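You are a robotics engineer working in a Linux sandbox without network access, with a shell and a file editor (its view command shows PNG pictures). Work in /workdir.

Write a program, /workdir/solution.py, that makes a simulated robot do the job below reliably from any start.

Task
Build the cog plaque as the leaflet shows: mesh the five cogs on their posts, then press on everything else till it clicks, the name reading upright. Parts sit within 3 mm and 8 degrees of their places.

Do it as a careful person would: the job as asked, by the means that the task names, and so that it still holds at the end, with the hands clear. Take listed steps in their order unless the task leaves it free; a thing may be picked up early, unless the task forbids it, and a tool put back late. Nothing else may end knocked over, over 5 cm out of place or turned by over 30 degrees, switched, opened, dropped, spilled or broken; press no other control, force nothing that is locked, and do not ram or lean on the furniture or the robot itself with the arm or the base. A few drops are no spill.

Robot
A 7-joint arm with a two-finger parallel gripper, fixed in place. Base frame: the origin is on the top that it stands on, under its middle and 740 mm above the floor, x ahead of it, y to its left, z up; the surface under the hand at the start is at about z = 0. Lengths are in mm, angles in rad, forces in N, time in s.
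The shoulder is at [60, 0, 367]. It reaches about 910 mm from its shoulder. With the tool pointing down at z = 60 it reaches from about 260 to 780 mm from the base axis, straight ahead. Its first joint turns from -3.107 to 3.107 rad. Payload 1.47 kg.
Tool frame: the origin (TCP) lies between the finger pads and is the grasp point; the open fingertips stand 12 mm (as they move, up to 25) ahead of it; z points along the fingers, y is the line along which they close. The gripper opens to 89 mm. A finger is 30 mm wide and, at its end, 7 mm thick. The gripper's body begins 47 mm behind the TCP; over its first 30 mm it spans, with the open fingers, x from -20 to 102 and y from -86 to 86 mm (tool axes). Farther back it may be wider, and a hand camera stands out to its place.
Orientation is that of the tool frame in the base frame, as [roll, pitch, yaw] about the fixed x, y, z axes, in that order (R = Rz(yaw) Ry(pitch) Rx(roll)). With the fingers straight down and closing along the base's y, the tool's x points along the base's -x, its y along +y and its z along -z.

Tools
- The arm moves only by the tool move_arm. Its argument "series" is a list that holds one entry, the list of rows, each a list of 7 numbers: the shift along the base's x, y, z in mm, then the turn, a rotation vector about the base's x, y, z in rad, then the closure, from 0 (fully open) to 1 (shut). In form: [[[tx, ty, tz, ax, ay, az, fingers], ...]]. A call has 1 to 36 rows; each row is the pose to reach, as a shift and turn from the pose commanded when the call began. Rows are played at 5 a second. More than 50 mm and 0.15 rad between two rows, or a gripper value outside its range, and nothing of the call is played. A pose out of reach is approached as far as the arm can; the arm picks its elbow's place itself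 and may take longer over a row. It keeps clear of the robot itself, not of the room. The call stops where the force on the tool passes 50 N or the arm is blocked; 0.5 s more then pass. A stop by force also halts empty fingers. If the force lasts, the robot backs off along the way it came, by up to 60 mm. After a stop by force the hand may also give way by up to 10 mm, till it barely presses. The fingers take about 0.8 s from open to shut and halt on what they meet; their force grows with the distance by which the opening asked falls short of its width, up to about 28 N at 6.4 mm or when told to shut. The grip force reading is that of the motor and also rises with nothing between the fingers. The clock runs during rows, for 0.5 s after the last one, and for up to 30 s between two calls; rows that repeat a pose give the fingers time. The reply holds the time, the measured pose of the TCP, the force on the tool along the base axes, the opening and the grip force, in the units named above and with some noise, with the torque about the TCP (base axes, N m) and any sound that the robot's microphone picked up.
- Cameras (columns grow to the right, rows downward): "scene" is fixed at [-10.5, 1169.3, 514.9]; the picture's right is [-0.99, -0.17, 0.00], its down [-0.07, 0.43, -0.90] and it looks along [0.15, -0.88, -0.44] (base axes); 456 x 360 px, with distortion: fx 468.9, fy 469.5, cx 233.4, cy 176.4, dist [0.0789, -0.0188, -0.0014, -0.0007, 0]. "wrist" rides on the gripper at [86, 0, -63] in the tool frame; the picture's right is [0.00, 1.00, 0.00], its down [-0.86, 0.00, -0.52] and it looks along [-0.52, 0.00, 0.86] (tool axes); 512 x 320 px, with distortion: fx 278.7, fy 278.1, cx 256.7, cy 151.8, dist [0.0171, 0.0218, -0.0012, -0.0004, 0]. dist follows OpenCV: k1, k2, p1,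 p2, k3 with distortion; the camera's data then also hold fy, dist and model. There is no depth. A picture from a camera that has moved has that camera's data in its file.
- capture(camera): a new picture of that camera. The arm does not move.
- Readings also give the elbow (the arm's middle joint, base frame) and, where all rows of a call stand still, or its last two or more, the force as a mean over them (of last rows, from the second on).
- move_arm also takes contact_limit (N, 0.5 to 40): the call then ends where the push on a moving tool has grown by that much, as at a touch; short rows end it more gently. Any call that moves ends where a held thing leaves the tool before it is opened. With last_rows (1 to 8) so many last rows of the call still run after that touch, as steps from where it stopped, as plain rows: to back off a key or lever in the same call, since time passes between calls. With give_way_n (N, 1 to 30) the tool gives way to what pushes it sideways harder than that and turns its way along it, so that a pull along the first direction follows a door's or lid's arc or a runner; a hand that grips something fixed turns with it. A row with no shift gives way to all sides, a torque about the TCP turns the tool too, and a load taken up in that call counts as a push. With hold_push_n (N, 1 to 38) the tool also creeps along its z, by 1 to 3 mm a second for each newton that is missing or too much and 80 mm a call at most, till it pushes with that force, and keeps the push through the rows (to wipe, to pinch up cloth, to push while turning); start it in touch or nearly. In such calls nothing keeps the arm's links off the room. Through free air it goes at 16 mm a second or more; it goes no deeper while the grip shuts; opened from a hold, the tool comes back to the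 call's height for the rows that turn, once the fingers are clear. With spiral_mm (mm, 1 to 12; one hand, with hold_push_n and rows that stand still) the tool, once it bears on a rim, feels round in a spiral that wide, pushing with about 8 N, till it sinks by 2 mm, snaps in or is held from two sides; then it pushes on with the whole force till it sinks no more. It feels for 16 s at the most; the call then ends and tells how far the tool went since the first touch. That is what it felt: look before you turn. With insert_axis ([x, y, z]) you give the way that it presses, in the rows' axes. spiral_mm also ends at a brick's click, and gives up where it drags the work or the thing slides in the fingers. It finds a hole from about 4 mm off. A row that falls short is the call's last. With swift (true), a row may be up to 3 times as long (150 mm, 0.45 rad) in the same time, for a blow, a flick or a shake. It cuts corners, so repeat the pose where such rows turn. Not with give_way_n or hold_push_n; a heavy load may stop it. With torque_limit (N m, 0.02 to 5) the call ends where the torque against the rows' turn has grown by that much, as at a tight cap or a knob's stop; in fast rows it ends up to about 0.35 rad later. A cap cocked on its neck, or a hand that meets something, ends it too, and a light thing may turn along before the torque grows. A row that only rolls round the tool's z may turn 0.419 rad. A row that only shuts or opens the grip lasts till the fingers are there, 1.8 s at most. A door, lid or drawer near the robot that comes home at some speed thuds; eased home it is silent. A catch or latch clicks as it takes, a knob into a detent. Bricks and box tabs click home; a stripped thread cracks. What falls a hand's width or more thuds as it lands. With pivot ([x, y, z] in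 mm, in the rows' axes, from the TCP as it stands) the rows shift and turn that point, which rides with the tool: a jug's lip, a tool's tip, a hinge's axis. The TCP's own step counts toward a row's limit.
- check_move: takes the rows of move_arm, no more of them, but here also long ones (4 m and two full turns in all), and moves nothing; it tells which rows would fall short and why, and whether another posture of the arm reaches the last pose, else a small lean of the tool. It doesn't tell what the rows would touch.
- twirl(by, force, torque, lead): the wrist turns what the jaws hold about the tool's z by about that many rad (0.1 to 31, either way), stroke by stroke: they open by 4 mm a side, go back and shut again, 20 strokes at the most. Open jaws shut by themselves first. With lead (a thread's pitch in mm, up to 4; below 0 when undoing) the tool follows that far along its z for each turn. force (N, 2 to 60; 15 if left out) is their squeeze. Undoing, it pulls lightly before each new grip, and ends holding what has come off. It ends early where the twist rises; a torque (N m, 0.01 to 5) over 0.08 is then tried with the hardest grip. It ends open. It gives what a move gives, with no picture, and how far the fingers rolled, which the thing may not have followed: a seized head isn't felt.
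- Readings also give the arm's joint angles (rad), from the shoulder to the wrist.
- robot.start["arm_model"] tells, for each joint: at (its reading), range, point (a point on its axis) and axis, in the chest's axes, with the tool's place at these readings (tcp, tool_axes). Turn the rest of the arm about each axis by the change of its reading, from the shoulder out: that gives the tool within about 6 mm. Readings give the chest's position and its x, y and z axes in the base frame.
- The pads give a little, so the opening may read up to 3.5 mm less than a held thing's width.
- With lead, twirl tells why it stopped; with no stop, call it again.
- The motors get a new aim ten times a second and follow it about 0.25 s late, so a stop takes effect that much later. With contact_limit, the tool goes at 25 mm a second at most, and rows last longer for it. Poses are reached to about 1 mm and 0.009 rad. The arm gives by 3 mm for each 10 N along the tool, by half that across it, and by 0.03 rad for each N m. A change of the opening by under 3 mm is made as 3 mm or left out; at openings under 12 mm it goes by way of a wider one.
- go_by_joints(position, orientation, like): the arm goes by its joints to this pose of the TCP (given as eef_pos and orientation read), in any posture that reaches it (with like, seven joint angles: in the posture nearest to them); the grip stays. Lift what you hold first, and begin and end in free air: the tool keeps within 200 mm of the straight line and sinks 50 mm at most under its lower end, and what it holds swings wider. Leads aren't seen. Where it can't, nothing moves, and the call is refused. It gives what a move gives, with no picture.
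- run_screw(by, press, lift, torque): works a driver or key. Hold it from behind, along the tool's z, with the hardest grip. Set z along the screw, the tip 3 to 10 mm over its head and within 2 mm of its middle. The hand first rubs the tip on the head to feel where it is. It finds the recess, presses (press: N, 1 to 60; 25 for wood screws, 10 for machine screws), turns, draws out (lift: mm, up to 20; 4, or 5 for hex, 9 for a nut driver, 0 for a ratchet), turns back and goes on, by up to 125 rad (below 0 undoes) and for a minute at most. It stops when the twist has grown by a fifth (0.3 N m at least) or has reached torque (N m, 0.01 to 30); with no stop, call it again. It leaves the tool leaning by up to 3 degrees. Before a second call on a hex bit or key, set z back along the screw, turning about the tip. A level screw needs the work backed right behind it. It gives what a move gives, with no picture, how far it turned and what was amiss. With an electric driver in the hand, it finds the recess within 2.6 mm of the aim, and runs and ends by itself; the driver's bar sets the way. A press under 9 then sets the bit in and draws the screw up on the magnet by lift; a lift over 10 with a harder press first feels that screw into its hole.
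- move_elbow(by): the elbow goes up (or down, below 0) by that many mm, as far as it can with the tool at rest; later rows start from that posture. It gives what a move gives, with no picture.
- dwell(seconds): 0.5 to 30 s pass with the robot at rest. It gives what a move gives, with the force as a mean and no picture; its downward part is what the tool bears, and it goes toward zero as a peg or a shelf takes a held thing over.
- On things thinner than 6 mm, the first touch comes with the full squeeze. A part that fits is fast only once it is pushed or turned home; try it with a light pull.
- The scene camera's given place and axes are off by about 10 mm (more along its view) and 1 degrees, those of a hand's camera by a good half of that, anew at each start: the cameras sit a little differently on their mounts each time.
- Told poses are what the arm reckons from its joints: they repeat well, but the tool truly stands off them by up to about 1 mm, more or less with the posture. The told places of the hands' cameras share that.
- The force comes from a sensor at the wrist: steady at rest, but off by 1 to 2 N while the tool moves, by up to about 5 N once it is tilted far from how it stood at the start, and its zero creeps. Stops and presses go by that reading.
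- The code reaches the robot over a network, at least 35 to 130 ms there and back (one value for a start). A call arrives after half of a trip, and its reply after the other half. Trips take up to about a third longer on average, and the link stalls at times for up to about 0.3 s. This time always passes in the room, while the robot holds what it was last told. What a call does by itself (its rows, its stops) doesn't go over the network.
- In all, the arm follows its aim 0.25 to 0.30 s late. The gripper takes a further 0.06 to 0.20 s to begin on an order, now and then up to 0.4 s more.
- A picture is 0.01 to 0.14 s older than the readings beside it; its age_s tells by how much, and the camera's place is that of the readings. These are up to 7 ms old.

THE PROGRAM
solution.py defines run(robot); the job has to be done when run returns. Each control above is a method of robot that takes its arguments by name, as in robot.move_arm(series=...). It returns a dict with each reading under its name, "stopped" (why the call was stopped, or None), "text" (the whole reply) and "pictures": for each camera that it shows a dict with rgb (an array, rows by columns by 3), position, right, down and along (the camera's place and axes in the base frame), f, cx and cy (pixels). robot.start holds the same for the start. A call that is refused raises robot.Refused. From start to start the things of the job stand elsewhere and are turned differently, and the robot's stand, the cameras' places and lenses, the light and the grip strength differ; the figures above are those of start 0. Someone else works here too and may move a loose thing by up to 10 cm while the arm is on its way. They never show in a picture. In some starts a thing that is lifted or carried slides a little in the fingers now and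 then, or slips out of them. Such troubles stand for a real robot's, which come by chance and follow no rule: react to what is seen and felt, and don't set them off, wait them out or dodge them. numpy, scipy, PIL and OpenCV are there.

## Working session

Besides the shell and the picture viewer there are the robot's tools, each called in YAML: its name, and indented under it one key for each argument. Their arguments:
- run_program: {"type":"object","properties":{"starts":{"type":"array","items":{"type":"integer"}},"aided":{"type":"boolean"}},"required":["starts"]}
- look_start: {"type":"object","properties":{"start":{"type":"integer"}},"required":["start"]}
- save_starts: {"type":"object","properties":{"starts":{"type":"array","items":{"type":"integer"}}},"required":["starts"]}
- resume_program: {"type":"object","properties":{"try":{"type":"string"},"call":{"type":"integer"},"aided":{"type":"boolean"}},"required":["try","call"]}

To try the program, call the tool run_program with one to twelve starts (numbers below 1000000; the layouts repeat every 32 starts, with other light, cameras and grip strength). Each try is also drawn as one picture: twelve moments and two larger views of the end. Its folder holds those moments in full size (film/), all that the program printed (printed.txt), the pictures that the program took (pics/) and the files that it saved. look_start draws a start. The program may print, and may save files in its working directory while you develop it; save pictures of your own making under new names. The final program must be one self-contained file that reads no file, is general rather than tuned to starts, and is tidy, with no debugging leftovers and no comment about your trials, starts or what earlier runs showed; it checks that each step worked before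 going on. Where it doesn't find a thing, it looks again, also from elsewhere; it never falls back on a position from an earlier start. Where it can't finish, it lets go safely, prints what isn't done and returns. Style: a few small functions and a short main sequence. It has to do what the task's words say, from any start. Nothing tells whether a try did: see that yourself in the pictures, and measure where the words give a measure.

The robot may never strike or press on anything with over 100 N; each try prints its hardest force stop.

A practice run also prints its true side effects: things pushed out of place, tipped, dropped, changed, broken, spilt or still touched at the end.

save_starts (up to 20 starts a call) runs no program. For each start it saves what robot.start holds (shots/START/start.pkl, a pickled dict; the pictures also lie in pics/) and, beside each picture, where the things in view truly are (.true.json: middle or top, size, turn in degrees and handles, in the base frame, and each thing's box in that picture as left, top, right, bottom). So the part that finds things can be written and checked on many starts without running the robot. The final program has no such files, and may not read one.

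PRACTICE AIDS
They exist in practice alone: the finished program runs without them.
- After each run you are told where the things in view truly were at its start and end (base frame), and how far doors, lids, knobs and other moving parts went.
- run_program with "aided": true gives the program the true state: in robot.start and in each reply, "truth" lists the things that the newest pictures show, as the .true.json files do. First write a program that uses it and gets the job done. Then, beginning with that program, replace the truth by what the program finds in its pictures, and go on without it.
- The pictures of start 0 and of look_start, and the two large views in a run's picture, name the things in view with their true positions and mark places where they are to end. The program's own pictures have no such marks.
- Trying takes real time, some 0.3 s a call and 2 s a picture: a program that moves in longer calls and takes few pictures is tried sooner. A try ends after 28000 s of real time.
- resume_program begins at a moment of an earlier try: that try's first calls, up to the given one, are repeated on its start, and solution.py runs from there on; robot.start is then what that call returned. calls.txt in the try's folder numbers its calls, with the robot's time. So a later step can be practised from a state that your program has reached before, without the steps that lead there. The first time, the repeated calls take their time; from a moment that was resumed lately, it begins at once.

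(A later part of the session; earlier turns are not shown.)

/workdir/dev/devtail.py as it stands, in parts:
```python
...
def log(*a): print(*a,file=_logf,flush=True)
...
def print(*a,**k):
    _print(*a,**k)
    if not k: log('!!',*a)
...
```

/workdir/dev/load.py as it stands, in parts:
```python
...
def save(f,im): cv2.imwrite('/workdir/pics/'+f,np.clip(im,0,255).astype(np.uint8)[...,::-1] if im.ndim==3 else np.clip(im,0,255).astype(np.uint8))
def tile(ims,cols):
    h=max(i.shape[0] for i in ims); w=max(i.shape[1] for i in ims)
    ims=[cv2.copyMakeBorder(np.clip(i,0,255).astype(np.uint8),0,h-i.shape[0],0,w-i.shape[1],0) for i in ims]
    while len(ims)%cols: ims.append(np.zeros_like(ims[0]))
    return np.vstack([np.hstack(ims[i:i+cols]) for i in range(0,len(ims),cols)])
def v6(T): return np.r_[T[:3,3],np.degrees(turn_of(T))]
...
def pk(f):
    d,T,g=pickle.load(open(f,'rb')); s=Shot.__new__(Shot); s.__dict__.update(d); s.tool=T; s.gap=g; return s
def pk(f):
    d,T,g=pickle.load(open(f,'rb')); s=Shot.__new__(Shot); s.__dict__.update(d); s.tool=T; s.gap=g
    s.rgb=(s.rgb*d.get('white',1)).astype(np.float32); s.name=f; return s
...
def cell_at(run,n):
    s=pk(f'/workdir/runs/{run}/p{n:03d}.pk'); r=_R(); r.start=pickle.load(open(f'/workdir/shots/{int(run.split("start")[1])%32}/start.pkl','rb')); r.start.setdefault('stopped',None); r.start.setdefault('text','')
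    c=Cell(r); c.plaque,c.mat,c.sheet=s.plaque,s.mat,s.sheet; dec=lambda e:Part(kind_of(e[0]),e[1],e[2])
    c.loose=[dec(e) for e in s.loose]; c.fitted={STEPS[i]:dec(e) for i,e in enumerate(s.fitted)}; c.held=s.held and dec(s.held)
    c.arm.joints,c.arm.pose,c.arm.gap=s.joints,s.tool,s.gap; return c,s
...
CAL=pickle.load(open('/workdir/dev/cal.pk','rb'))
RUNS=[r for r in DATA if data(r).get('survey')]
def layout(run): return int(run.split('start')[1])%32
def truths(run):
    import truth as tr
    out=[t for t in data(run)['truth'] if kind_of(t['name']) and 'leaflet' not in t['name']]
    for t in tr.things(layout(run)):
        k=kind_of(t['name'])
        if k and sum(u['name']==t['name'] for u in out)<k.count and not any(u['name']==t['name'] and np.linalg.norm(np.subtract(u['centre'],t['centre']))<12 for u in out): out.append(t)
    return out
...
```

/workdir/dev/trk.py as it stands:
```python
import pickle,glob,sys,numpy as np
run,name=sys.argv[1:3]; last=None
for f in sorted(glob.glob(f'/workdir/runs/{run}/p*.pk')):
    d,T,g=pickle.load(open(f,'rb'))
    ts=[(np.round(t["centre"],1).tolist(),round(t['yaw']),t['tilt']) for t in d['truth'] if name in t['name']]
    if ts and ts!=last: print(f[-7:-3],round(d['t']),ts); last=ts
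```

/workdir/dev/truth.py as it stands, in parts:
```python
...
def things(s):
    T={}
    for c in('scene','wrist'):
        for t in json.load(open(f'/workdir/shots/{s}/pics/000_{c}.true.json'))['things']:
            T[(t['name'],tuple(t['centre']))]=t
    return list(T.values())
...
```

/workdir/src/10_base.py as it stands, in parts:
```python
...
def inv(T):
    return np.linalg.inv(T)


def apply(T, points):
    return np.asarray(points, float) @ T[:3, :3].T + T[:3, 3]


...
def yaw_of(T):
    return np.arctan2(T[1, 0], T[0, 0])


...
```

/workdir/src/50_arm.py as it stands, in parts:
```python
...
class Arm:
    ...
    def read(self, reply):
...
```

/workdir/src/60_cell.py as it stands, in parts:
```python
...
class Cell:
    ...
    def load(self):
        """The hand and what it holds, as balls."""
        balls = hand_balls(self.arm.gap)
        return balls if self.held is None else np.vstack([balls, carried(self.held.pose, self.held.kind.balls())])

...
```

```bash
cd /workdir; cat src/47_fit.py | sed -n 1,100p; python3 - <<'E'
import glob,re
for f in sorted(glob.glob('runs/02[78]*/log.txt')):
    head=''
    for l in open(f):
        if l.startswith('=='): head=l.strip()[3:28]
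        m=re.match(r'in hand (\d+) \[([^\]]*)\].*tilt (\d+)/(\d+)',l)
        if m:
            sc=list(map(int,m[2].split())); k=sc.index(max(sc))
            if k or abs(int(m[3])-int(m[4]))>4: print(f[5:16],head,re.sub(' +',' ',l.strip())[8:])
E
```

```text
# ---------------------------------------------------------------- seeing parts

def ramp(value, width):
    return np.clip(0.5 + value / width, 0, 1)


def likeness(rgb, colour):
    """How much each pixel has a colour, from 0 to 1."""
    level = np.log(blur(rgb, 0.7) + 8)
    red, blue = level[..., 0] - level[..., 1], level[..., 2] - level[..., 1]
    depth = np.hypot(red, blue)
    if colour is GREY:
        return blur(ramp(red + 1.3 * blue + 0.08, 0.36) * ramp(0.27 - depth, 0.1) * ramp(rgb.mean(2) - 15, 16), 0.8)
    hue, tolerance, least, most = colour
    off = np.degrees(abs(wrap(np.arctan2(blue, red) - rad(hue))))
    return ramp(tolerance - off, 12) * ramp(depth - least, 0.5 * least) * ramp(most - depth, 0.3)


def layers(shot, kind):
    """A picture's brightness in three colours, and its likeness to a kind's colour."""
    if kind.colour not in shot.layers:
        both = np.dstack([np.sqrt(blur(shot.rgb, 0.7) + 6), likeness(shot.rgb, kind.colour)])
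        shot.layers[kind.colour] = both.astype(np.float32)
    return shot.layers[kind.colour]


class Outline:
    """The edges that a part at a pose has in a picture."""

    def __init__(self, kind, shot, T):
        points, across, step, free = kind.shape.edges(apply(inv(T), shot.eye), kind.shape.size / 18)
        points, across = apply(T, points), across @ T[:3, :3].T
        pixels = shot.project(points)
        shift = shot.project(points + across) - pixels
        seen = shot.sees(pixels)
        self.share, self.image = seen.mean(), layers(shot, kind)
        self.points, self.pixels, self.step, self.free = points[seen], pixels[seen], step[seen, None], free[seen]
        self.ways, self.across = unit(shift[seen]), across[seen] * np.linalg.norm(shift[seen], axis=1)[:, None]

    def beside(self, offsets):
        return sample(self.image, self.pixels[:, None] + self.ways[:, None] * offsets[:, None])

    def evidence(self, offsets):
        """How like each edge the picture is, so many pixels across it."""
        drop = self.beside(offsets - 0.9) - self.beside(offsets + 0.9)
        strength = np.linalg.norm(drop[..., :3], axis=2)
        return strength / (strength + 1.5) + 0.8 * self.step * drop[..., 3]


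def agreement(kind, shots, T):
    """How well some pictures show a part at a pose: edges in their places and not beside them, its colour not around it."""
    scores = np.zeros(len(shots))
    for k, shot in enumerate(shots):
        edges = Outline(kind, shot, T)
        if edges.share > 0.1:
            like = edges.evidence(np.array([0, -3.0, 3.0]))
            spill = edges.beside(np.array([2.0, 3.5]) / shot.grain(T[:3, 3]))[..., 3].mean(1) * edges.free * (kind.colour is not GREY)
            scores[k] = (like[:, 0] - 0.5 * like[:, 1:].mean(1) - 0.6 * spill).mean() * min(1, edges.share / 0.6)
    return scores.mean()


def refine(kind, shots, guess, spread, reach=4.0, axes=np.eye(6), start=None):
    """The pose near a guess at which a part's edges meet those in some pictures.

    spread tells how far off the guess may be, along and about the given axes; reach how far to look for edges.
    """
    centre = pose(kind.shape.middle)
    prior = axes @ np.diag(1 / np.square(spread)) @ axes.T
    home, T = guess @ centre, (guess if start is None else start) @ centre
    for width in np.r_[np.geomspace(reach, 0.7, 7), 0.5, 0.5]:
        normal, pull = prior.copy(), prior @ np.r_[home[:3, 3] - T[:3, 3], turn_of(home @ inv(T))]
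        for shot in shots:
            edges = Outline(kind, shot, T @ inv(centre))
            if edges.share > 0.1:
                window = max(width / shot.grain(T[:3, 3]), 1.0)
                offsets = np.linspace(-2.2, 2.2, 2 * int(3 * window) + 5) * window
                belief = np.exp(7 * edges.evidence(offsets) - 0.5 * (offsets / window) ** 2)
                belief /= belief.sum(1, keepdims=True)
                mean = belief @ offsets
                weight = 0.15 / (belief @ offsets ** 2 - 0.75 * mean ** 2 + 0.2)
                J = np.c_[edges.across, np.cross(edges.points - T[:3, 3], edges.across)]
                normal += J.T @ (J * weight[:, None])
                pull += J.T @ (weight * mean * 1.3)
        move = np.linalg.solve(normal, pull)
        T = pose(T[:3, 3] + move[:3], move[3:]) @ pose(-T[:3, 3]) @ T
    return T @ inv(centre)


def ground(points, blocks):
    """The height of what lies under some points."""
    heights = np.full(len(points), -100.0)
    for block in blocks:
        level = np.c_[points[:, :2], np.full(len(points), block.pose[2, 3])]
        heights = np.maximum(heights, np.where(block.distance(level) < 0, block.pose[2, 3] + block.half[2], -100))
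    return heights


def laid(kind, T, floor):
    """A pose, lowered onto the floor under its middle. A pin can only stand upright in a hole."""
028_start38 rose cap (-24.6, 33) 443. 68 [22 13 24 15 28] [-2. 0.5 3.2] [ -0.3 -26.3 -1.2] err [ 0.3 0.1 -2.4] tilt 26/0
028_start38 rose cap (6.8, 5) 498.9 73 [31 23 27 18 33] [-1.2 -0. 3.1] [ 0.4 -24.5 1.4] err [-0.2 0.3 -1.7] tilt 25/1
028_start38 rose cap (42.3, 31.8) 544 78 [34 20 35 19 31] [-0.5 0.7 1.6] [-0.1 -9.6 -0.4] err [ 0.6 -0.9 -1.2] tilt 10/0
028_start38 rose cap (77.6, 9.3) 579. 82 [39 32 40 29 36] [-0.4 -0.1 1.6] [ 0.3 -10.1 1. ] err [ 0.3 0.3 -0.9] tilt 10/1
028_start39 rose cap (6.8, 5) 558.2 79 [33 24 45 15 45] [-0.9 1. 1.8] [ -0.4 -10.8 -1.9] err [ 0.2 0. -1.2] tilt 11/0
028_start39 rose cap (77.6, 9.3) 641. 87 [42 32 39 28 45] [-2.1 1. 3.3] [ 0.7 -20.7 2.3] err [ 0.9 0.3 -1.1] tilt 21/0
028_start42 rose cap (42.3, 31.8) 476 68 [40 25 42 21 26] [-1. 1. 1.6] [ 0.1 -9.9 0.4] err [-0.4 -0.8 -1. ] tilt 10/2
028_start46 rose cap (77.6, 9.3) 598. 75 [41 29 35 25 37] [0.6 0.7 0.2] [-0. -3. 0.1] err [-0.9 -1.5 -2.6] tilt 3/9
028_start46 name plate (-14, -56) 108 121 [60 41 65 18 11] [-1.5 0.6 0.4] [ 0.3 -3.4 0.8] err [-0.1 1.5 0.4] tilt 3/0 yaw -89/-90
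028_start47 rose cap (-24.6, 33) 492. 71 [35 24 40 25 44] [-2.2 -0.2 3.1] [ -0.4 -22.4 -1.2] err [-0.8 -0.2 -1.8] tilt 22/0
028_start47 rose cap (6.8, 5) 544.6 76 [38 26 38 26 34] [-0.4 -0.7 1.7] [ 0.2 -9.9 0.9] err [-0.7 0.5 -0.9] tilt 10/1
028_start47 rose cap (77.6, 9.3) 620. 84 [42 27 47 18 35] [-0.7 0.1 1.6] [-0.2 -9.5 -0.8] err [-0.2 -0.7 -1. ] tilt 10/1
028_start48 rose cap (6.8, 5) 513.3 74 [30 22 35 21 35] [-1.6 -0.4 1.8] [ -0. -12. -0.2] err [-0.7 -0.1 -0.9] tilt 12/1
028_start48 rose cap (77.6, 9.3) 593. 82 [43 28 45 25 35] [-0.9 0.7 1.6] [ -0.1 -10. -0.2] err [ 0.7 -1.4 -1.1] tilt 10/3
028_start50 rose cap (-24.6, 33) 515. 71 [36 28 40 25 45] [-2. 1.6 3.3] [ 0.6 -21.7 2.2] err [ 0.3 -1.8 -1.2] tilt 22/0
028_start50 rose cap (6.8, 5) 569.3 79 [42 31 45 29 47] [-2.3 -0.7 3.4] [ 0.2 -22.1 0.7] err [-0. 0.3 -1.2] tilt 22/2
028_start50 rose cap (42.3, 31.8) 628 83 [43 29 44 20 42] [-0.5 0.6 1.8] [ 0.3 -10. 1.4] err [-0.2 -1.3 -0.8] tilt 10/1
028_start54 rose cap (42.3, 31.8) 580 76 [39 20 40 17 36] [-1.6 0.7 1.7] [ -0.2 -10.2 -0.6] err [ 0.3 -0.4 -0.3] tilt 10/1
028_start54 rose cap (77.6, 9.3) 617. 80 [43 34 45 27 31] [-2.7 -1.3 2.5] [ 0.1 -11.1 0.5] err [-0.7 0.2 0.8] tilt 11/1
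028_start55 crank knob (-67.5, 8.5) 3 53 [59 61 34 36 25] [5.1 0.2 3.6] [-0.1 12. 0.3] err [-1.4 0.6 -3.2] tilt 78/88
028_start55 rose cap (-67.5, 8.5) 497 67 [35 25 34 23 29] [-0.3 1.5 -0.1] [0.3 0.7 0. ] err [-0.1 0.7 -0.1] tilt 1/11
028_start55 rose cap (6.8, 5) 605.5 76 [32 27 37 21 35] [-1.7 1.9 2. ] [ 0.3 -12.2 1.6] err [-0.7 0. -1.3] tilt 12/8
028_start55 rose cap (42.3, 31.8) 647 80 [39 26 41 25 43] [-1.3 -0.2 3.2] [ 0.4 -20.1 1.3] err [-0.6 0.6 -2.2] tilt 20/0
028_start56 rose cap (-24.6, 33) 473. 66 [49 35 49 27 32] [-0.8 1.1 1.7] [ 0.1 -10.3 0.5] err [ 0.6 0.6 -0.8] tilt 10/3
028_start56 rose cap (6.8, 5) 515.2 70 [33 24 40 16 42] [-1.5 1. 3.1] [ -0.1 -20.3 -0.3] err [-0.6 -0.2 -1.7] tilt 20/1
028_start56 rose cap (77.6, 9.3) 648. 85 [45 47 21 48 25] [2.6 0.5 2. ] [ 0. 26. -0.] err [-0.7 -0.7 -0.8] tilt 26/2
```

```bash
cd /workdir; python3 - <<'E'
import glob,re
n=0
for f in sorted(glob.glob('runs/02[5-8]*/log.txt')):
    head=''
    for l in open(f):
        if l.startswith('=='): head=l.strip()[3:28]
        m=re.match(r'in hand (\d+) .*err \[([^\]]*)\] tilt (\d+)/(\d+)',l)
        if m:
            n+=1
            e=list(map(float,m[2].split()))
            if ('cap' not in head or '028' not in f) and (abs(int(m[3])-int(m[4]))>4 or max(map(abs,e))>2.5): print(f[5:16],head,re.sub(' +',' ',l.strip())[8:])
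print(n)
E
grep -h "^!!" runs/02[5-8]*/log.txt | sort | uniq -c | sort -rn | head -40
```

```text
025_start33 pearl pin (116, -70) 1034 115 0.34 [-1.7 0. -0.1] [-0.1 -0.7 0. ] err [-0.5 -0.6 2.9] tilt 12/13
025_start33 name plate (-14, -56) 115 126 0.62 [ 2.1 -0.1 -0. ] [-0. 1.1 -0.5] err [-0.7 0.3 2.8] tilt 1/0 yaw -90/-90
025_start37 pearl pin (-116, 70) 812. 100 0.63 [-0.4 0.1 -0.4] [-0.1 -3.1 -0.2] err [ 0.6 -0.8 0.2] tilt 16/22
025_start37 pearl pin (-116, 70) 812. 101 0.42 [-0.1 0.4 -0.3] [-0.1 -2.8 -0.2] err [ 0.8 0.1 -1.6] tilt 90/96
025_start37 pearl pin (-116, 70) 873. 106 0.54 [-1.3 -0.2 -0.2] [-0.1 -1.3 0.1] err [0.8 0.2 1.1] tilt 13/18
025_start37 pearl pin (-116, 70) 964. 116 0.52 [-1. 0. -0.7] [ 0. -5.1 0. ] err [ 0.4 -0.5 1. ] tilt 17/25
025_start37 pearl pin (-116, 70) 964. 117 0.27 [-0.6 0.2 -0.6] [ 0. -4.4 0.1] err [ 1.2 1.4 -0.8] tilt 89/101
025_start37 pearl pin (-116, 70) 1025 123 0.22 [-0.4 -0.6 -0.6] [ 0.1 -4.8 0.2] err [-0.1 1.9 -1.4] tilt 95/109
025_start40 crank knob (-67.5, 8.5) 5 81 0.11 [-1.5 1. -0.1] [ 0.1 -0.4 -0. ] err [ 1.9 15.8 -7. ] tilt 1/119
025_start41 pearl pin (-116, 70) 718. 92 0.63 [-0.7 0.5 0.1] [ 0. 1.3 -0.1] err [-0.7 1.1 2.6] tilt 10/10
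025_start41 pearl pin (-116, 70) 827. 102 0.42 [-1.1 0.3 -0.8] [-0. -6.8 -0.1] err [-1.8 -0.9 0.1] tilt 19/30
025_start41 pearl pin (-116, 70) 827. 103 0.34 [-0.2 -0.1 0.2] [0. 1.5 0.1] err [-0.7 -0. -1.2] tilt 82/109
025_start41 pearl pin (-116, 70) 927. 112 0.60 [-1. 0.2 -0.4] [ 0.1 -3.7 0.1] err [-0.7 -0.7 0.5] tilt 15/21
025_start41 pearl pin (-116, 70) 927. 113 0.48 [-1.1 -0.4 -0.5] [ 0.2 -4. 0.4] err [ 0.2 -0. 0.1] tilt 90/96
025_start51 brass cog (-67.5, 8.5) 80 21 0.40 [ 3.2 -0.1 -0.1] [0.1 1.8 1.8] err [ 0.9 -1.4 3. ] tilt 2/2 yaw -88/-88
028_start39 crank knob (-67.5, 8.5) 3 57 [57 46 26 16 40] [-0.2 0.2 -0.5] [ 0.1 1.7 -0.1] err [ 1.6 2.9 -1.9] tilt 92/89
028_start42 crank knob (-67.5, 8.5) 3 50 [73 55 43 47 40] [-0.7 0.6 0.5] [ 0.1 2.8 -0.1] err [-0.5 1.3 2.6] tilt 3/1
028_start42 pearl pin (-116, -70) 557 76 [49 30 31 25 10] [-2.6 0.4 -0.3] [-0. -2.2 0.3] err [ 0.2 -0.2 3.8] tilt 13/14
028_start47 pearl pin (116, 70) 915.1 108 [42 30 24 15 21] [-0.5 0.7 -0.2] [-0.1 -1.6 -0.1] err [0.2 0.1 2.6] tilt 13/11
028_start50 pearl pin (116, -70) 1047 122 [40 27 20 22 16] [ 0. -0.1 0.1] [-0.1 1.6 0.1] err [-0.1 -0.3 2.6] tilt 9/11
028_start55 crank knob (-67.5, 8.5) 3 53 [59 61 34 36 25] [5.1 0.2 3.6] [-0.1 12. 0.3] err [-1.4 0.6 -3.2] tilt 78/88
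028_start55 pearl pin (-116, 70) 885. 101 [44 37 28 20 10] [-2.3 1. 0.1] [ 0.2 0.7 -0.2] err [-1.8 -0.2 3. ] tilt 10/12
028_start55 pearl pin (-116, 70) 885. 103 [39 37 23 18 17] [-2.3 0.6 0. ] [ 0.1 0.3 -0.1] err [-2.1 0.5 3. ] tilt 11/12
028_start56 pearl pin (116, 70) 882.0 103 [40 22 31 19 14] [-1.9 0.5 -0.3] [-0. -2.2 -0.3] err [ 0.3 -0. 3. ] tilt 13/13
507
     55 !! Trying again: there is no place to look from.
     36 !! Trying again: there is no room to press the pearl pin.
     33 !! the fingers did not get round the pearl pin; trying again
     24 !! Trying again: the pearl pin cannot be gripped.
     20 !! no rose cap is found; trying again
     10 !! the fingers did not get round the crank knob; trying again
      9 !! All parts are fitted.
      7 !! the pearl pin does not find its place; trying again
      5 !! Trying again: there is no free way.
      5 !! Trying again: the move was stopped: the held thing left the tool; the commanded pose is now the measured one.
      5 !! The rose cap could not be fitted.
      5 !! The pearl pin could not be fitted.
      4 !! the crank knob does not click; trying again
      4 !! GAVE UP the pearl pin could not be fitted
      3 !! the pearl pin does not click; trying again
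      2 !! Not fitted: pearl pin.
      2 !! GAVE UP the rose cap could not be fitted
      1 !! there is no place to set the crank knob down; trying again
      1 !! the move was stopped: the held thing left the tool; the commanded pose is now the measured one; trying again
      1 !! the move was stopped: stopped in row 18: the held thing left the tool; the commanded pose is now the measured one; trying again
      1 !! the iron cog has slipped out; trying again
      1 !! the fingers did not get round the brass cog; trying again
      1 !! the crank knob does not stand in its place; trying again
      1 !! the copper cog has slipped out; trying again
      1 !! the brass cog has slipped out; trying again
      1 !! Trying again: the pearl pin cannot be brought to its place as it is held.
      1 !! Trying again: the fingers did not get round the iron cog.
      1 !! Trying again: the dial is no longer where it was seen.
      1 !! Trying again: the crank knob does not stand in its place.
      1 !! The crank knob could not be fitted.
      1 !! GAVE UP the crank knob could not be fitted
```

```bash
cd /workdir; cat > dev/h1.py <<'E'
exec(open('/workdir/dev/load.py').read())
ims=[]
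for run,ns in (('028_start56',(104,105,107,108)),('028_start48',(114,115,116,124))):
    for n in ns:
        s=pk(f'/workdir/runs/{run}/p{n:03d}.pk'); ims.append(s.rgb[::1,::1])
    c,s=cell_at(run,ns[2])
    for p in c.loose: print(p.kind.name,apply(inv(c.mat),p.middle),np.degrees(yaw_of(inv(c.mat)@p.pose)),(inv(c.mat)@p.pose)[:3,2])
    print('sheet',None if c.sheet is None else v6(inv(c.mat)@c.sheet))
    print([ (t['name'],t['centre'],t['size'],t['yaw']) for t in s.truth if 'leaf' in t['name'] or 'pin' in t['name']])
save('h1.png',tile(ims,4))
E
python3 dev/h1.py
```

```text
name plate [282.68 -48.49  10.2 ] -101.76508472589217 [-0.04 -0.02  1.  ]
dial [187.5   38.14  11.17] 124.72697060122142 [0.18 0.14 0.97]
sheet [-59.58 243.64 132.76  62.97   2.2    3.59]
[('pink rose cap', [450.0, 42.0, 51.0], [22.0, 23.0, 19.0], -108.0), ('pink rose cap', [538.0, 97.0, 51.0], [22.0, 23.0, 19.0], 123.0), ('pink rose cap', [497.0, 96.0, 51.0], [22.0, 23.0, 19.0], -36.0), ('pink rose cap', [550.0, 145.0, 51.0], [22.0, 23.0, 19.0], 66.0), ('pink rose cap', [490.0, 51.0, 51.0], [22.0, 23.0, 19.0], 150.0), ('pearl pin', [536.0, -167.0, 8.0], [15.0, 15.0, 24.0], 5.0), ('pearl pin', [630.0, 135.0, 24.0], [15.0, 15.0, 24.0], 135.0), ('pearl pin', [465.0, -29.0, 23.0], [15.0, 15.0, 24.0], 174.0), ('pearl pin', [531.0, 235.0, 24.0], [15.0, 15.0, 24.0], -157.0)]
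name plate [253.11 -57.83   8.14] -158.20849386995022 [-0.04  0.05  1.  ]
dial [ 73.67 119.32  11.08] 110.16522111655286 [ 0.   -0.01  1.  ]
pearl pin [284.82 298.61   7.55] 160.05014158828791 [ 0.89 -0.46 -0.02]
sheet [ -0.14 237.69 132.76  62.99  -1.1   -1.79]
[('pink rose cap', [311.0, 399.0, 51.0], [22.0, 23.0, 19.0], 6.0), ('pink rose cap', [284.0, 368.0, 51.0], [22.0, 23.0, 19.0], -56.0), ('pink rose cap', [309.0, 332.0, 51.0], [22.0, 23.0, 19.0], -70.0), ('pink rose cap', [287.0, 298.0, 51.0], [22.0, 23.0, 19.0], -37.0), ('pink rose cap', [287.0, 441.0, 51.0], [22.0, 23.0, 19.0], -97.0), ('pearl pin', [349.0, 490.0, 23.0], [15.0, 15.0, 24.0], 82.0), ('pearl pin', [578.0, 92.0, 8.0], [15.0, 15.0, 24.0], -29.0), ('pearl pin', [348.0, 258.0, 23.0], [15.0, 15.0, 24.0], -123.0), ('pearl pin', [209.0, 491.0, 24.0], [15.0, 15.0, 24.0], 166.0)]
```

View /workdir/pics/h1.png

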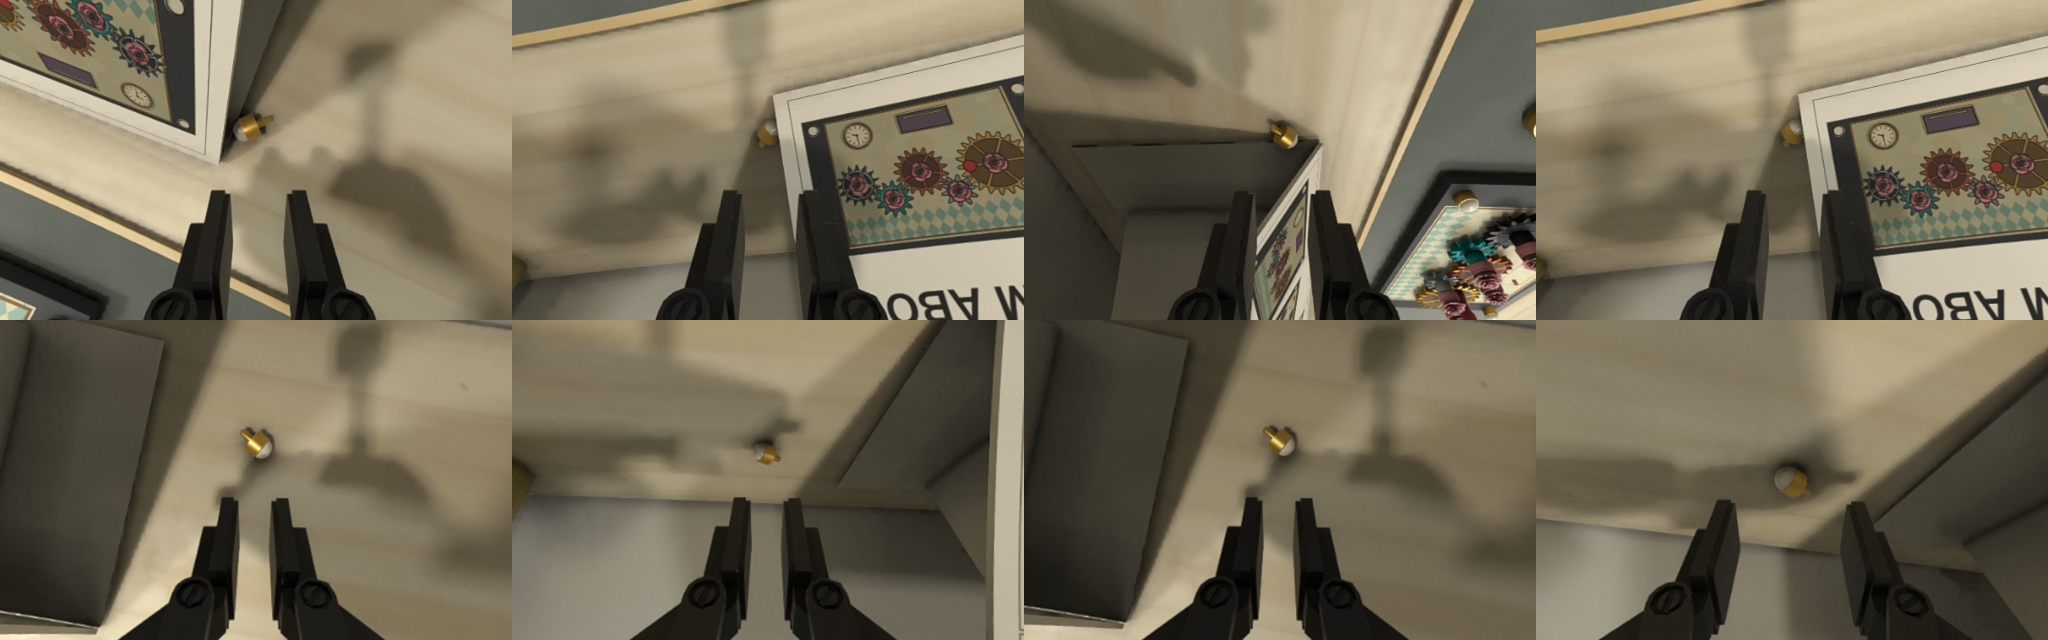

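```bash
cd /workdir; python3 dev/trk.py 028_start56 pin | cut -c1-220 | head -30; python3 dev/trk.py 028_start48 pin | cut -c1-220 | head -24; cat dev/truth.py; cat dev/plan_all.py
```

```text
p001 9 [([633.0, 362.0, 15.0], 93, 0), ([345.0, -11.0, 15.0], 140, 0), ([388.0, 230.0, 9.0], -34, 0), ([326.0, -245.0, 15.0], -36, 0), ([373.0, 177.0, 9.0], -65, 0), ([320.0, -52.0, 13.0], -123, 91), ([353.0, -151.0, 13.
p007 37 [([633.0, 362.0, 15.0], 93, 0), ([345.0, -11.0, 15.0], 140, 0), ([388.0, 230.0, 9.0], -34, 0), ([326.0, -245.0, 15.0], -36, 0), ([373.0, 177.0, 9.0], -65, 0), ([536.0, -167.0, 8.0], 5, 91), ([320.0, -52.0, 13.0],
p009 48 [([633.0, 362.0, 15.0], 93, 0), ([345.0, -11.0, 15.0], 140, 0), ([388.0, 230.0, 9.0], -34, 0), ([326.0, -245.0, 15.0], -36, 0), ([373.0, 177.0, 9.0], -65, 0), ([320.0, -52.0, 13.0], -123, 91), ([353.0, -151.0, 13
p014 67 [([633.0, 362.0, 15.0], 93, 0), ([345.0, -11.0, 15.0], 140, 0), ([388.0, 230.0, 9.0], -34, 0), ([326.0, -245.0, 15.0], -36, 0), ([373.0, 177.0, 9.0], -65, 0), ([536.0, -167.0, 8.0], 5, 91), ([320.0, -52.0, 13.0],
p015 71 [([633.0, 362.0, 15.0], 93, 0), ([345.0, -11.0, 15.0], 140, 0), ([388.0, 230.0, 9.0], -34, 0), ([326.0, -245.0, 15.0], -36, 0), ([373.0, 177.0, 9.0], -65, 0), ([320.0, -52.0, 13.0], -123, 91), ([353.0, -151.0, 13
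p017 77 [([633.0, 362.0, 15.0], 93, 0), ([345.0, -11.0, 15.0], 140, 0), ([388.0, 230.0, 9.0], -34, 0), ([326.0, -245.0, 15.0], -36, 0), ([373.0, 177.0, 9.0], -65, 0), ([320.0, -52.0, 13.0], -123, 91), ([353.0, -151.0, 13
p021 131 [([633.0, 362.0, 15.0], 93, 0), ([345.0, -11.0, 15.0], 140, 0), ([388.0, 230.0, 9.0], -34, 0), ([326.0, -245.0, 15.0], -36, 0), ([373.0, 177.0, 9.0], -65, 0), ([317.0, -50.0, 14.0], 149, 91), ([356.0, -149.0, 14
p048 353 [([633.0, 362.0, 15.0], 93, 0), ([345.0, -11.0, 15.0], 140, 0), ([388.0, 230.0, 9.0], -34, 0), ([326.0, -245.0, 15.0], -36, 0), ([373.0, 177.0, 9.0], -65, 0), ([317.0, -50.0, 14.0], 149, 91), ([356.0, -149.0, 14
p051 369 [([633.0, 362.0, 15.0], 93, 0), ([345.0, -11.0, 15.0], 140, 0), ([388.0, 230.0, 9.0], -34, 0), ([326.0, -245.0, 15.0], -36, 0), ([373.0, 177.0, 9.0], -65, 0), ([536.0, -167.0, 8.0], 5, 91), ([317.0, -50.0, 14.0]
p052 376 [([633.0, 362.0, 15.0], 93, 0), ([345.0, -11.0, 15.0], 140, 0), ([388.0, 230.0, 9.0], -34, 0), ([326.0, -245.0, 15.0], -36, 0), ([373.0, 177.0, 9.0], -65, 0), ([317.0, -50.0, 14.0], 149, 91), ([356.0, -149.0, 14
p053 392 [([633.0, 362.0, 15.0], 93, 0), ([345.0, -11.0, 15.0], 140, 0), ([388.0, 230.0, 9.0], -34, 0), ([326.0, -245.0, 15.0], -36, 0), ([373.0, 177.0, 9.0], -65, 0), ([317.0, -50.0, 14.0], 149, 91), ([356.0, -149.0, 14
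p056 417 [([633.0, 362.0, 15.0], 93, 0), ([345.0, -11.0, 15.0], 140, 0), ([388.0, 230.0, 9.0], -34, 0), ([326.0, -245.0, 15.0], -36, 0), ([373.0, 177.0, 9.0], -65, 0), ([317.0, -50.0, 14.0], 149, 91), ([356.0, -149.0, 14
p059 439 [([633.0, 362.0, 15.0], 93, 0), ([345.0, -11.0, 15.0], 140, 0), ([388.0, 230.0, 9.0], -34, 0), ([552.0, 143.0, 73.0], 66, 2), ([373.0, 177.0, 9.0], -65, 0), ([317.0, -50.0, 14.0], 149, 91), ([356.0, -149.0, 14.0
p060 453 [([633.0, 362.0, 15.0], 93, 0), ([345.0, -11.0, 15.0], 140, 0), ([388.0, 230.0, 9.0], -34, 0), ([550.0, 145.0, 51.0], 66, 0), ([373.0, 177.0, 9.0], -65, 0), ([317.0, -50.0, 14.0], 149, 91), ([356.0, -149.0, 14.0
p063 480 [([583.0, -15.0, 10.0], -137, 82), ([345.0, -11.0, 15.0], 140, 0), ([388.0, 230.0, 9.0], -34, 0), ([550.0, 145.0, 51.0], 66, 0), ([373.0, 177.0, 9.0], -65, 0), ([317.0, -50.0, 14.0], 149, 91), ([356.0, -149.0, 1
p064 486 [([583.0, -15.0, 10.0], -137, 82), ([345.0, -11.0, 15.0], 140, 0), ([388.0, 230.0, 9.0], -34, 0), ([550.0, 145.0, 51.0], 66, 0), ([373.0, 177.0, 9.0], -65, 0), ([317.0, -50.0, 14.0], 149, 91), ([356.0, -149.0, 1
p065 493 [([583.0, -15.0, 10.0], -137, 82), ([345.0, -11.0, 15.0], 140, 0), ([388.0, 230.0, 9.0], -34, 0), ([550.0, 145.0, 51.0], 66, 0), ([373.0, 177.0, 9.0], -65, 0), ([536.0, -167.0, 8.0], 5, 91), ([317.0, -50.0, 14.0
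p066 504 [([583.0, -15.0, 10.0], -137, 82), ([539.0, 97.0, 73.0], 123, 3), ([388.0, 230.0, 9.0], -34, 0), ([550.0, 145.0, 51.0], 66, 0), ([373.0, 177.0, 9.0], -65, 0), ([317.0, -50.0, 14.0], 149, 91), ([356.0, -149.0, 14
p067 520 [([583.0, -15.0, 10.0], -137, 82), ([538.0, 97.0, 51.0], 123, 0), ([388.0, 230.0, 9.0], -34, 0), ([550.0, 145.0, 51.0], 66, 0), ([373.0, 177.0, 9.0], -65, 0), ([317.0, -50.0, 14.0], 149, 91), ([356.0, -149.0, 14
p070 538 [([583.0, -15.0, 10.0], -137, 82), ([538.0, 97.0, 51.0], 123, 0), ([497.0, 95.0, 73.0], -35, 1), ([550.0, 145.0, 51.0], 66, 0), ([373.0, 177.0, 9.0], -65, 0), ([317.0, -50.0, 14.0], 149, 91), ([356.0, -149.0, 14
p071 556 [([583.0, -15.0, 10.0], -137, 82), ([538.0, 97.0, 51.0], 123, 0), ([497.0, 96.0, 51.0], -36, 0), ([550.0, 145.0, 51.0], 66, 0), ([373.0, 177.0, 9.0], -65, 0), ([317.0, -50.0, 14.0], 149, 91), ([356.0, -149.0, 14
p074 578 [([583.0, -15.0, 10.0], -137, 82), ([538.0, 97.0, 51.0], 123, 0), ([497.0, 96.0, 51.0], -36, 0), ([550.0, 145.0, 51.0], 66, 0), ([491.0, 51.0, 73.0], 150, 0), ([317.0, -50.0, 14.0], 149, 91), ([356.0, -149.0, 14
p075 596 [([583.0, -15.0, 10.0], -137, 82), ([538.0, 97.0, 51.0], 123, 0), ([497.0, 96.0, 51.0], -36, 0), ([550.0, 145.0, 51.0], 66, 0), ([490.0, 51.0, 51.0], 150, 0), ([317.0, -50.0, 14.0], 149, 91), ([356.0, -149.0, 14
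p076 600 [([583.0, -15.0, 10.0], -137, 82), ([538.0, 97.0, 51.0], 123, 0), ([497.0, 96.0, 51.0], -36, 0), ([550.0, 145.0, 51.0], 66, 0), ([490.0, 51.0, 51.0], 150, 0), ([317.0, -50.0, 14.0], 149, 91), ([356.0, -149.0, 14
p077 606 [([583.0, -15.0, 10.0], -137, 82), ([538.0, 97.0, 51.0], 123, 0), ([497.0, 96.0, 51.0], -36, 0), ([550.0, 145.0, 51.0], 66, 0), ([490.0, 51.0, 51.0], 150, 0), ([317.0, -50.0, 14.0], 149, 91), ([356.0, -149.0, 14
p078 617 [([575.0, 295.0, 47.0], -138, 88), ([538.0, 97.0, 51.0], 123, 0), ([497.0, 96.0, 51.0], -36, 0), ([550.0, 145.0, 51.0], 66, 0), ([490.0, 51.0, 51.0], 150, 0), ([317.0, -50.0, 14.0], 149, 91), ([356.0, -149.0, 14
p079 627 [([575.0, 295.0, 16.0], -142, 82), ([538.0, 97.0, 51.0], 123, 0), ([497.0, 96.0, 51.0], -36, 0), ([550.0, 145.0, 51.0], 66, 0), ([490.0, 51.0, 51.0], 150, 0), ([317.0, -50.0, 14.0], 149, 91), ([356.0, -149.0, 14
p082 652 [([573.0, 280.0, 16.0], 167, 84), ([538.0, 97.0, 51.0], 123, 0), ([497.0, 96.0, 51.0], -36, 0), ([550.0, 145.0, 51.0], 66, 0), ([490.0, 51.0, 51.0], 150, 0), ([317.0, -50.0, 14.0], 149, 91), ([356.0, -149.0, 14.
p085 675 [([451.0, 42.0, 72.0], -113, 2), ([538.0, 97.0, 51.0], 123, 0), ([497.0, 96.0, 51.0], -36, 0), ([550.0, 145.0, 51.0], 66, 0), ([490.0, 51.0, 51.0], 150, 0), ([317.0, -50.0, 14.0], 149, 91), ([356.0, -149.0, 14.0
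p086 696 [([450.0, 45.0, 53.0], -113, 24), ([538.0, 97.0, 51.0], 123, 0), ([497.0, 96.0, 51.0], -36, 0), ([550.0, 145.0, 51.0], 66, 0), ([490.0, 51.0, 51.0], 150, 0), ([317.0, -50.0, 14.0], 149, 91), ([356.0, -149.0, 14.
p001 9 [([107.0, 407.0, 9.0], -125, 0), ([347.0, 210.0, 15.0], -178, 0), ([115.0, 512.0, 9.0], 38, 0), ([398.0, 124.0, 15.0], -91, 0), ([151.0, 685.0, 15.0], -166, 0), ([325.0, 138.0, 14.0], -96, 91), ([243.0, -18.0, 8.0
p027 188 [([107.0, 407.0, 9.0], -125, 0), ([347.0, 210.0, 15.0], -178, 0), ([115.0, 512.0, 9.0], 38, 0), ([397.0, 124.0, 15.0], -91, 0), ([151.0, 685.0, 15.0], -166, 0), ([325.0, 138.0, 14.0], -96, 91), ([243.0, -18.0, 8
p037 266 [([107.0, 407.0, 9.0], -125, 0), ([347.0, 210.0, 15.0], -178, 0), ([115.0, 512.0, 9.0], 38, 0), ([398.0, 124.0, 15.0], -91, 0), ([151.0, 685.0, 15.0], -166, 0), ([325.0, 138.0, 14.0], -96, 91), ([243.0, -18.0, 8
p050 358 [([107.0, 407.0, 9.0], -125, 0), ([347.0, 210.0, 15.0], -178, 0), ([115.0, 512.0, 9.0], 38, 0), ([398.0, 124.0, 15.0], -91, 0), ([151.0, 685.0, 15.0], -166, 0), ([316.0, 102.0, 14.0], 73, 91), ([578.0, 92.0, 8.0
p051 369 [([107.0, 407.0, 9.0], -125, 0), ([347.0, 210.0, 15.0], -178, 0), ([115.0, 512.0, 9.0], 38, 0), ([398.0, 124.0, 15.0], -91, 0), ([151.0, 685.0, 15.0], -166, 0), ([316.0, 102.0, 14.0], 73, 91), ([578.0, 92.0, 8.0
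p061 434 [([107.0, 407.0, 9.0], -125, 0), ([347.0, 210.0, 15.0], -178, 0), ([115.0, 512.0, 9.0], 38, 0), ([398.0, 124.0, 15.0], -91, 0), ([151.0, 685.0, 15.0], -166, 0), ([316.0, 102.0, 14.0], 73, 91), ([578.0, 92.0, 8.0
p066 463 [([107.0, 407.0, 9.0], -125, 0), ([347.0, 210.0, 15.0], -178, 0), ([115.0, 512.0, 9.0], 38, 0), ([398.0, 124.0, 15.0], -91, 0), ([286.0, 442.0, 73.0], -97, 2), ([316.0, 102.0, 14.0], 73, 91), ([578.0, 92.0, 8.0]
p067 476 [([107.0, 407.0, 9.0], -125, 0), ([347.0, 210.0, 15.0], -178, 0), ([115.0, 512.0, 9.0], 38, 0), ([398.0, 124.0, 15.0], -91, 0), ([287.0, 441.0, 51.0], -97, 0), ([316.0, 102.0, 14.0], 73, 91), ([578.0, 92.0, 8.0]
p070 499 [([311.0, 398.0, 73.0], 7, 0), ([347.0, 210.0, 15.0], -178, 0), ([115.0, 512.0, 9.0], 38, 0), ([398.0, 124.0, 15.0], -91, 0), ([287.0, 441.0, 51.0], -97, 0), ([316.0, 102.0, 14.0], 73, 91), ([578.0, 92.0, 8.0], 
p071 516 [([310.0, 399.0, 51.0], 7, 0), ([347.0, 210.0, 15.0], -178, 0), ([115.0, 512.0, 9.0], 38, 0), ([398.0, 124.0, 15.0], -91, 0), ([287.0, 441.0, 51.0], -97, 0), ([316.0, 102.0, 14.0], 73, 91), ([578.0, 92.0, 8.0], 
p074 537 [([310.0, 399.0, 51.0], 7, 0), ([283.0, 367.0, 73.0], -56, 1), ([115.0, 512.0, 9.0], 38, 0), ([398.0, 124.0, 15.0], -91, 0), ([287.0, 441.0, 51.0], -97, 0), ([316.0, 102.0, 14.0], 73, 91), ([578.0, 92.0, 8.0], -
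p075 558 [([311.0, 399.0, 51.0], 7, 0), ([283.0, 368.0, 51.0], -55, 0), ([115.0, 512.0, 9.0], 38, 0), ([398.0, 124.0, 15.0], -91, 0), ([287.0, 441.0, 51.0], -97, 0), ([316.0, 102.0, 14.0], 73, 91), ([578.0, 92.0, 8.0], -
p078 579 [([311.0, 399.0, 51.0], 7, 0), ([283.0, 368.0, 51.0], -55, 0), ([309.0, 331.0, 73.0], -70, 0), ([398.0, 124.0, 15.0], -91, 0), ([287.0, 441.0, 51.0], -97, 0), ([316.0, 102.0, 14.0], 73, 91), ([578.0, 92.0, 8.0],
p079 598 [([311.0, 399.0, 51.0], 7, 0), ([283.0, 368.0, 51.0], -55, 0), ([309.0, 332.0, 51.0], -70, 0), ([398.0, 124.0, 15.0], -91, 0), ([287.0, 441.0, 51.0], -97, 0), ([316.0, 102.0, 14.0], 73, 91), ([578.0, 92.0, 8.0],
p082 620 [([311.0, 399.0, 51.0], 7, 0), ([283.0, 368.0, 51.0], -55, 0), ([309.0, 332.0, 51.0], -70, 0), ([287.0, 297.0, 73.0], -36, 3), ([287.0, 441.0, 51.0], -97, 0), ([316.0, 102.0, 14.0], 73, 91), ([578.0, 92.0, 8.0],
p083 640 [([311.0, 399.0, 51.0], 7, 0), ([283.0, 368.0, 51.0], -55, 0), ([309.0, 332.0, 51.0], -70, 0), ([287.0, 298.0, 51.0], -37, 0), ([287.0, 441.0, 51.0], -97, 0), ([316.0, 102.0, 14.0], 73, 91), ([578.0, 92.0, 8.0],
p086 666 [([311.0, 399.0, 51.0], 7, 0), ([283.0, 368.0, 51.0], -55, 0), ([309.0, 332.0, 51.0], -70, 0), ([287.0, 298.0, 51.0], -37, 0), ([287.0, 441.0, 51.0], -97, 0), ([316.0, 102.0, 14.0], 73, 91), ([578.0, 92.0, 8.0],
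p087 675 [([311.0, 399.0, 51.0], 7, 0), ([283.0, 368.0, 51.0], -55, 0), ([309.0, 332.0, 51.0], -70, 0), ([287.0, 298.0, 51.0], -37, 0), ([287.0, 441.0, 51.0], -97, 0), ([316.0, 102.0, 14.0], 73, 91), ([578.0, 92.0, 8.0],
p090 697 [([311.0, 399.0, 51.0], 7, 0), ([283.0, 368.0, 51.0], -55, 0), ([309.0, 332.0, 51.0], -70, 0), ([287.0, 298.0, 51.0], -37, 0), ([287.0, 441.0, 51.0], -97, 0), ([316.0, 102.0, 14.0], 73, 91), ([578.0, 92.0, 8.0],
p091 728 [([311.0, 399.0, 51.0], 6, 0), ([283.0, 368.0, 51.0], -56, 0), ([309.0, 332.0, 51.0], -70, 0), ([287.0, 298.0, 51.0], -37, 0), ([287.0, 441.0, 51.0], -97, 0), ([316.0, 102.0, 14.0], 73, 91), ([578.0, 92.0, 8.0],
p095 769 [([311.0, 399.0, 51.0], 6, 0), ([283.0, 368.0, 51.0], -56, 0), ([309.0, 332.0, 51.0], -70, 0), ([287.0, 298.0, 51.0], -37, 0), ([287.0, 441.0, 51.0], -97, 0), ([350.0, 489.0, 45.0], 80, 11), ([578.0, 92.0, 8.0],
p096 795 [([311.0, 399.0, 51.0], 6, 0), ([283.0, 368.0, 51.0], -56, 0), ([309.0, 332.0, 51.0], -70, 0), ([287.0, 298.0, 51.0], -37, 0), ([287.0, 441.0, 51.0], -97, 0), ([349.0, 490.0, 23.0], 82, 0), ([578.0, 92.0, 8.0], 
p099 835 [([311.0, 399.0, 51.0], 6, 0), ([283.0, 368.0, 51.0], -56, 0), ([309.0, 332.0, 51.0], -70, 0), ([287.0, 298.0, 51.0], -37, 0), ([287.0, 441.0, 51.0], -97, 0), ([349.0, 490.0, 23.0], 82, 0), ([578.0, 92.0, 8.0], 
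p100 866 [([311.0, 399.0, 51.0], 6, 0), ([284.0, 368.0, 51.0], -56, 0), ([309.0, 332.0, 51.0], -70, 0), ([287.0, 298.0, 51.0], -37, 0), ([287.0, 441.0, 51.0], -97, 0), ([349.0, 490.0, 23.0], 82, 0), ([578.0, 92.0, 8.0], 
import json,pickle,numpy as np
def things(s):
    T={}
    for c in('scene','wrist'):
        for t in json.load(open(f'/workdir/shots/{s}/pics/000_{c}.true.json'))['things']:
            T[(t['name'],tuple(t['centre']))]=t
    return list(T.values())
def plaque(s):
    b=[t for t in things(s) if t['name']=='brass cog'][0]['centre']
    if b[1]>400: return np.array([279,round((b[1]-200-25)/50)*50+25.,-np.pi/2])
    if b[1]<0: return np.array([round((b[0]-200-25)/50)*50+25.,-279,np.pi])
    return np.array([498,103,-0.75*np.pi])
def local(s,p):
    P=plaque(s); c,sn=np.cos(P[2]),np.sin(P[2]); d=np.array(p[:2])-P[:2]; return np.array([c*d[0]+sn*d[1],-sn*d[0]+c*d[1]])
exec(open('/workdir/dev/load.py').read())
def log(*a): pass
PARTS=pickle.load(open('/workdir/dev/parts.pk','rb'))
def knob_seat(cell): return Seat(KNOB, cell.fitted[0].pose @ pose([CRANK, 0, 6]), ANY_TURN, CRANK_TOP - 6, 1)
def one(run):
    c=data_cell(run); c.loose=[Part(kind_of(n),P) for n,P in PARTS[run]]; out=[]; t0=time.process_time()
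    for kind,place in STEPS:
        seat=seat_for(c,kind,place); story=[]; done=False
        for k in range(7):
            part=min((p for p in c.loose if p.kind is kind),key=lambda p:p.setbacks-p.pose[2,2]/3); part.setbacks+=1
            where=f"({','.join(str(round(v)) for v in apply(inv(c.mat),part.middle)[:2])})t{tilt_deg(part.pose)}"
            try: grip,joints,direct=choose_grip(c,part,seat)
            except Trouble:
                story.append('NOGRIP'+where)
                if all(p.setbacks>0 for p in c.loose if p.kind is kind): break
                continue
            c.arm.joints=joints
            if direct: done=True; break
            story.append(('stage' if grip.firm else f'LOOSE w{grip.width:.0f} c{grip.cost:.1f}')+where); end,j=rest_landing(c,Part(kind,inv(grip.pose)),grip,part); part.pose=laid(kind,end,c.floor()); part.setbacks-=2; c.arm.joints=j
        c.loose.remove(part); c.fitted.append(Part(kind,seat.pose))
        if story: out.append(f"{kind.name.split()[-1] if not kind.teeth else kind.name} {place if kind is PIN else ''}: {' '.join(story)}{'' if done else ' FAILED'}")
    print(run[4:],c.plaque[:2,3].round(),f'{time.process_time()-t0:.0f}s','; '.join(out),flush=True)
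pmap(one,[r for r in RUNS if len(sys.argv)<2 or str(layout(r)) in sys.argv[1:]])
```

```bash
cd /workdir; sed -i "s/if name in t\['name'\]\]/if name in t['name'].split() and 'leaflet' not in t['name']]/" dev/trk.py; cat > dev/h2.py <<'E'
exec(open('/workdir/dev/load.py').read())
import truth as tr
print(sorted(layout(r) for r in RUNS))
for L in (24,16): print(L,[(t['centre'],t['tilt']) for t in tr.things(L) if 'pearl' in t['name']])
for run in RUNS:
    L=layout(run); mat=CAL[run][1]
    far=[f"{t['name'].split()[-1]}{apply(inv(mat),t['centre'])[:2].round().astype(int).tolist()}" for t in truths(run) if (lambda p: p[1]>140 or p[1]<-290 or abs(p[0])>440)(apply(inv(mat),t['centre']))]
    print(L,mat[:2,3].round(),len(truths(run)),' '.join(far))
E
PYTHONPATH=dev python3 dev/h2.py
```

```text
Traceback (most recent call last):
  File "/workdir/dev/h2.py", line 1, in <module>
    exec(open('/workdir/dev/load.py').read())
    ~~~~^^^^^^^^^^^^^^^^^^^^^^^^^^^^^^^^^^^^^
  File "<string>", line 7, in <module>
  File "/workdir/src/10_base.py", line 13, in <module>
    import cv2
ModuleNotFoundError: No module named 'cv2'
```

```bash
cd /workdir; echo $PYTHONPATH; python3 dev/h2.py
```

```text
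[2, 3, 4, 5, 6, 7, 8, 9, 10, 11, 12, 13, 14, 15, 16, 17, 18, 19, 20, 21, 22, 23, 24, 25, 26, 27, 28, 29, 30, 31]
24 [([536.0, -167.0, 8.0], 91), ([320.0, -52.0, 13.0], 91), ([353.0, -151.0, 13.0], 91)]
16 [([325.0, 138.0, 14.0], 91), ([298.0, 89.0, 13.0], 91), ([379.0, 62.0, 14.0], 91)]
2 [ 425. -279.] 16 pin[322, 184]
10 [ 425. -279.] 17 cap[391, 140]
11 [279. 325.] 17 knob[272, 152]
12 [497. 104.] 17 cap[302, 143]
13 [498. 103.] 17 pin[245, 160]
14 [279. 325.] 16 knob[299, 150]
3 [ 325. -278.] 17 
4 [279. 325.] 17 
5 [278. 375.] 17 pin[232, 142]
6 [279. 275.] 16 pin[327, 143]
7 [ 424. -279.] 16 pin[340, 143]
8 [ 425. -279.] 16 pin[373, 141]
9 [ 425. -279.] 16 pin[244, 171] knob[229, 153]
15 [280. 326.] 16 pin[234, 156]
16 [278. 375.] 17 
17 [498. 104.] 16 
18 [278. 275.] 17 knob[329, 144]
19 [279. 325.] 17 
20 [279. 276.] 16 knob[267, 152]
21 [497. 103.] 17 
22 [278. 275.] 16 pin[468, -10] pin[364, 153]
23 [279. 325.] 17 pin[319, 173]
24 [498. 103.] 17 pin[164, 218]
25 [279. 274.] 17 
26 [280. 276.] 16 pin[291, 164]
27 [280. 277.] 17 pin[319, 146]
28 [279. 375.] 17 
29 [279. 224.] 16 
30 [497. 103.] 17 
31 [278. 325.] 16 
```

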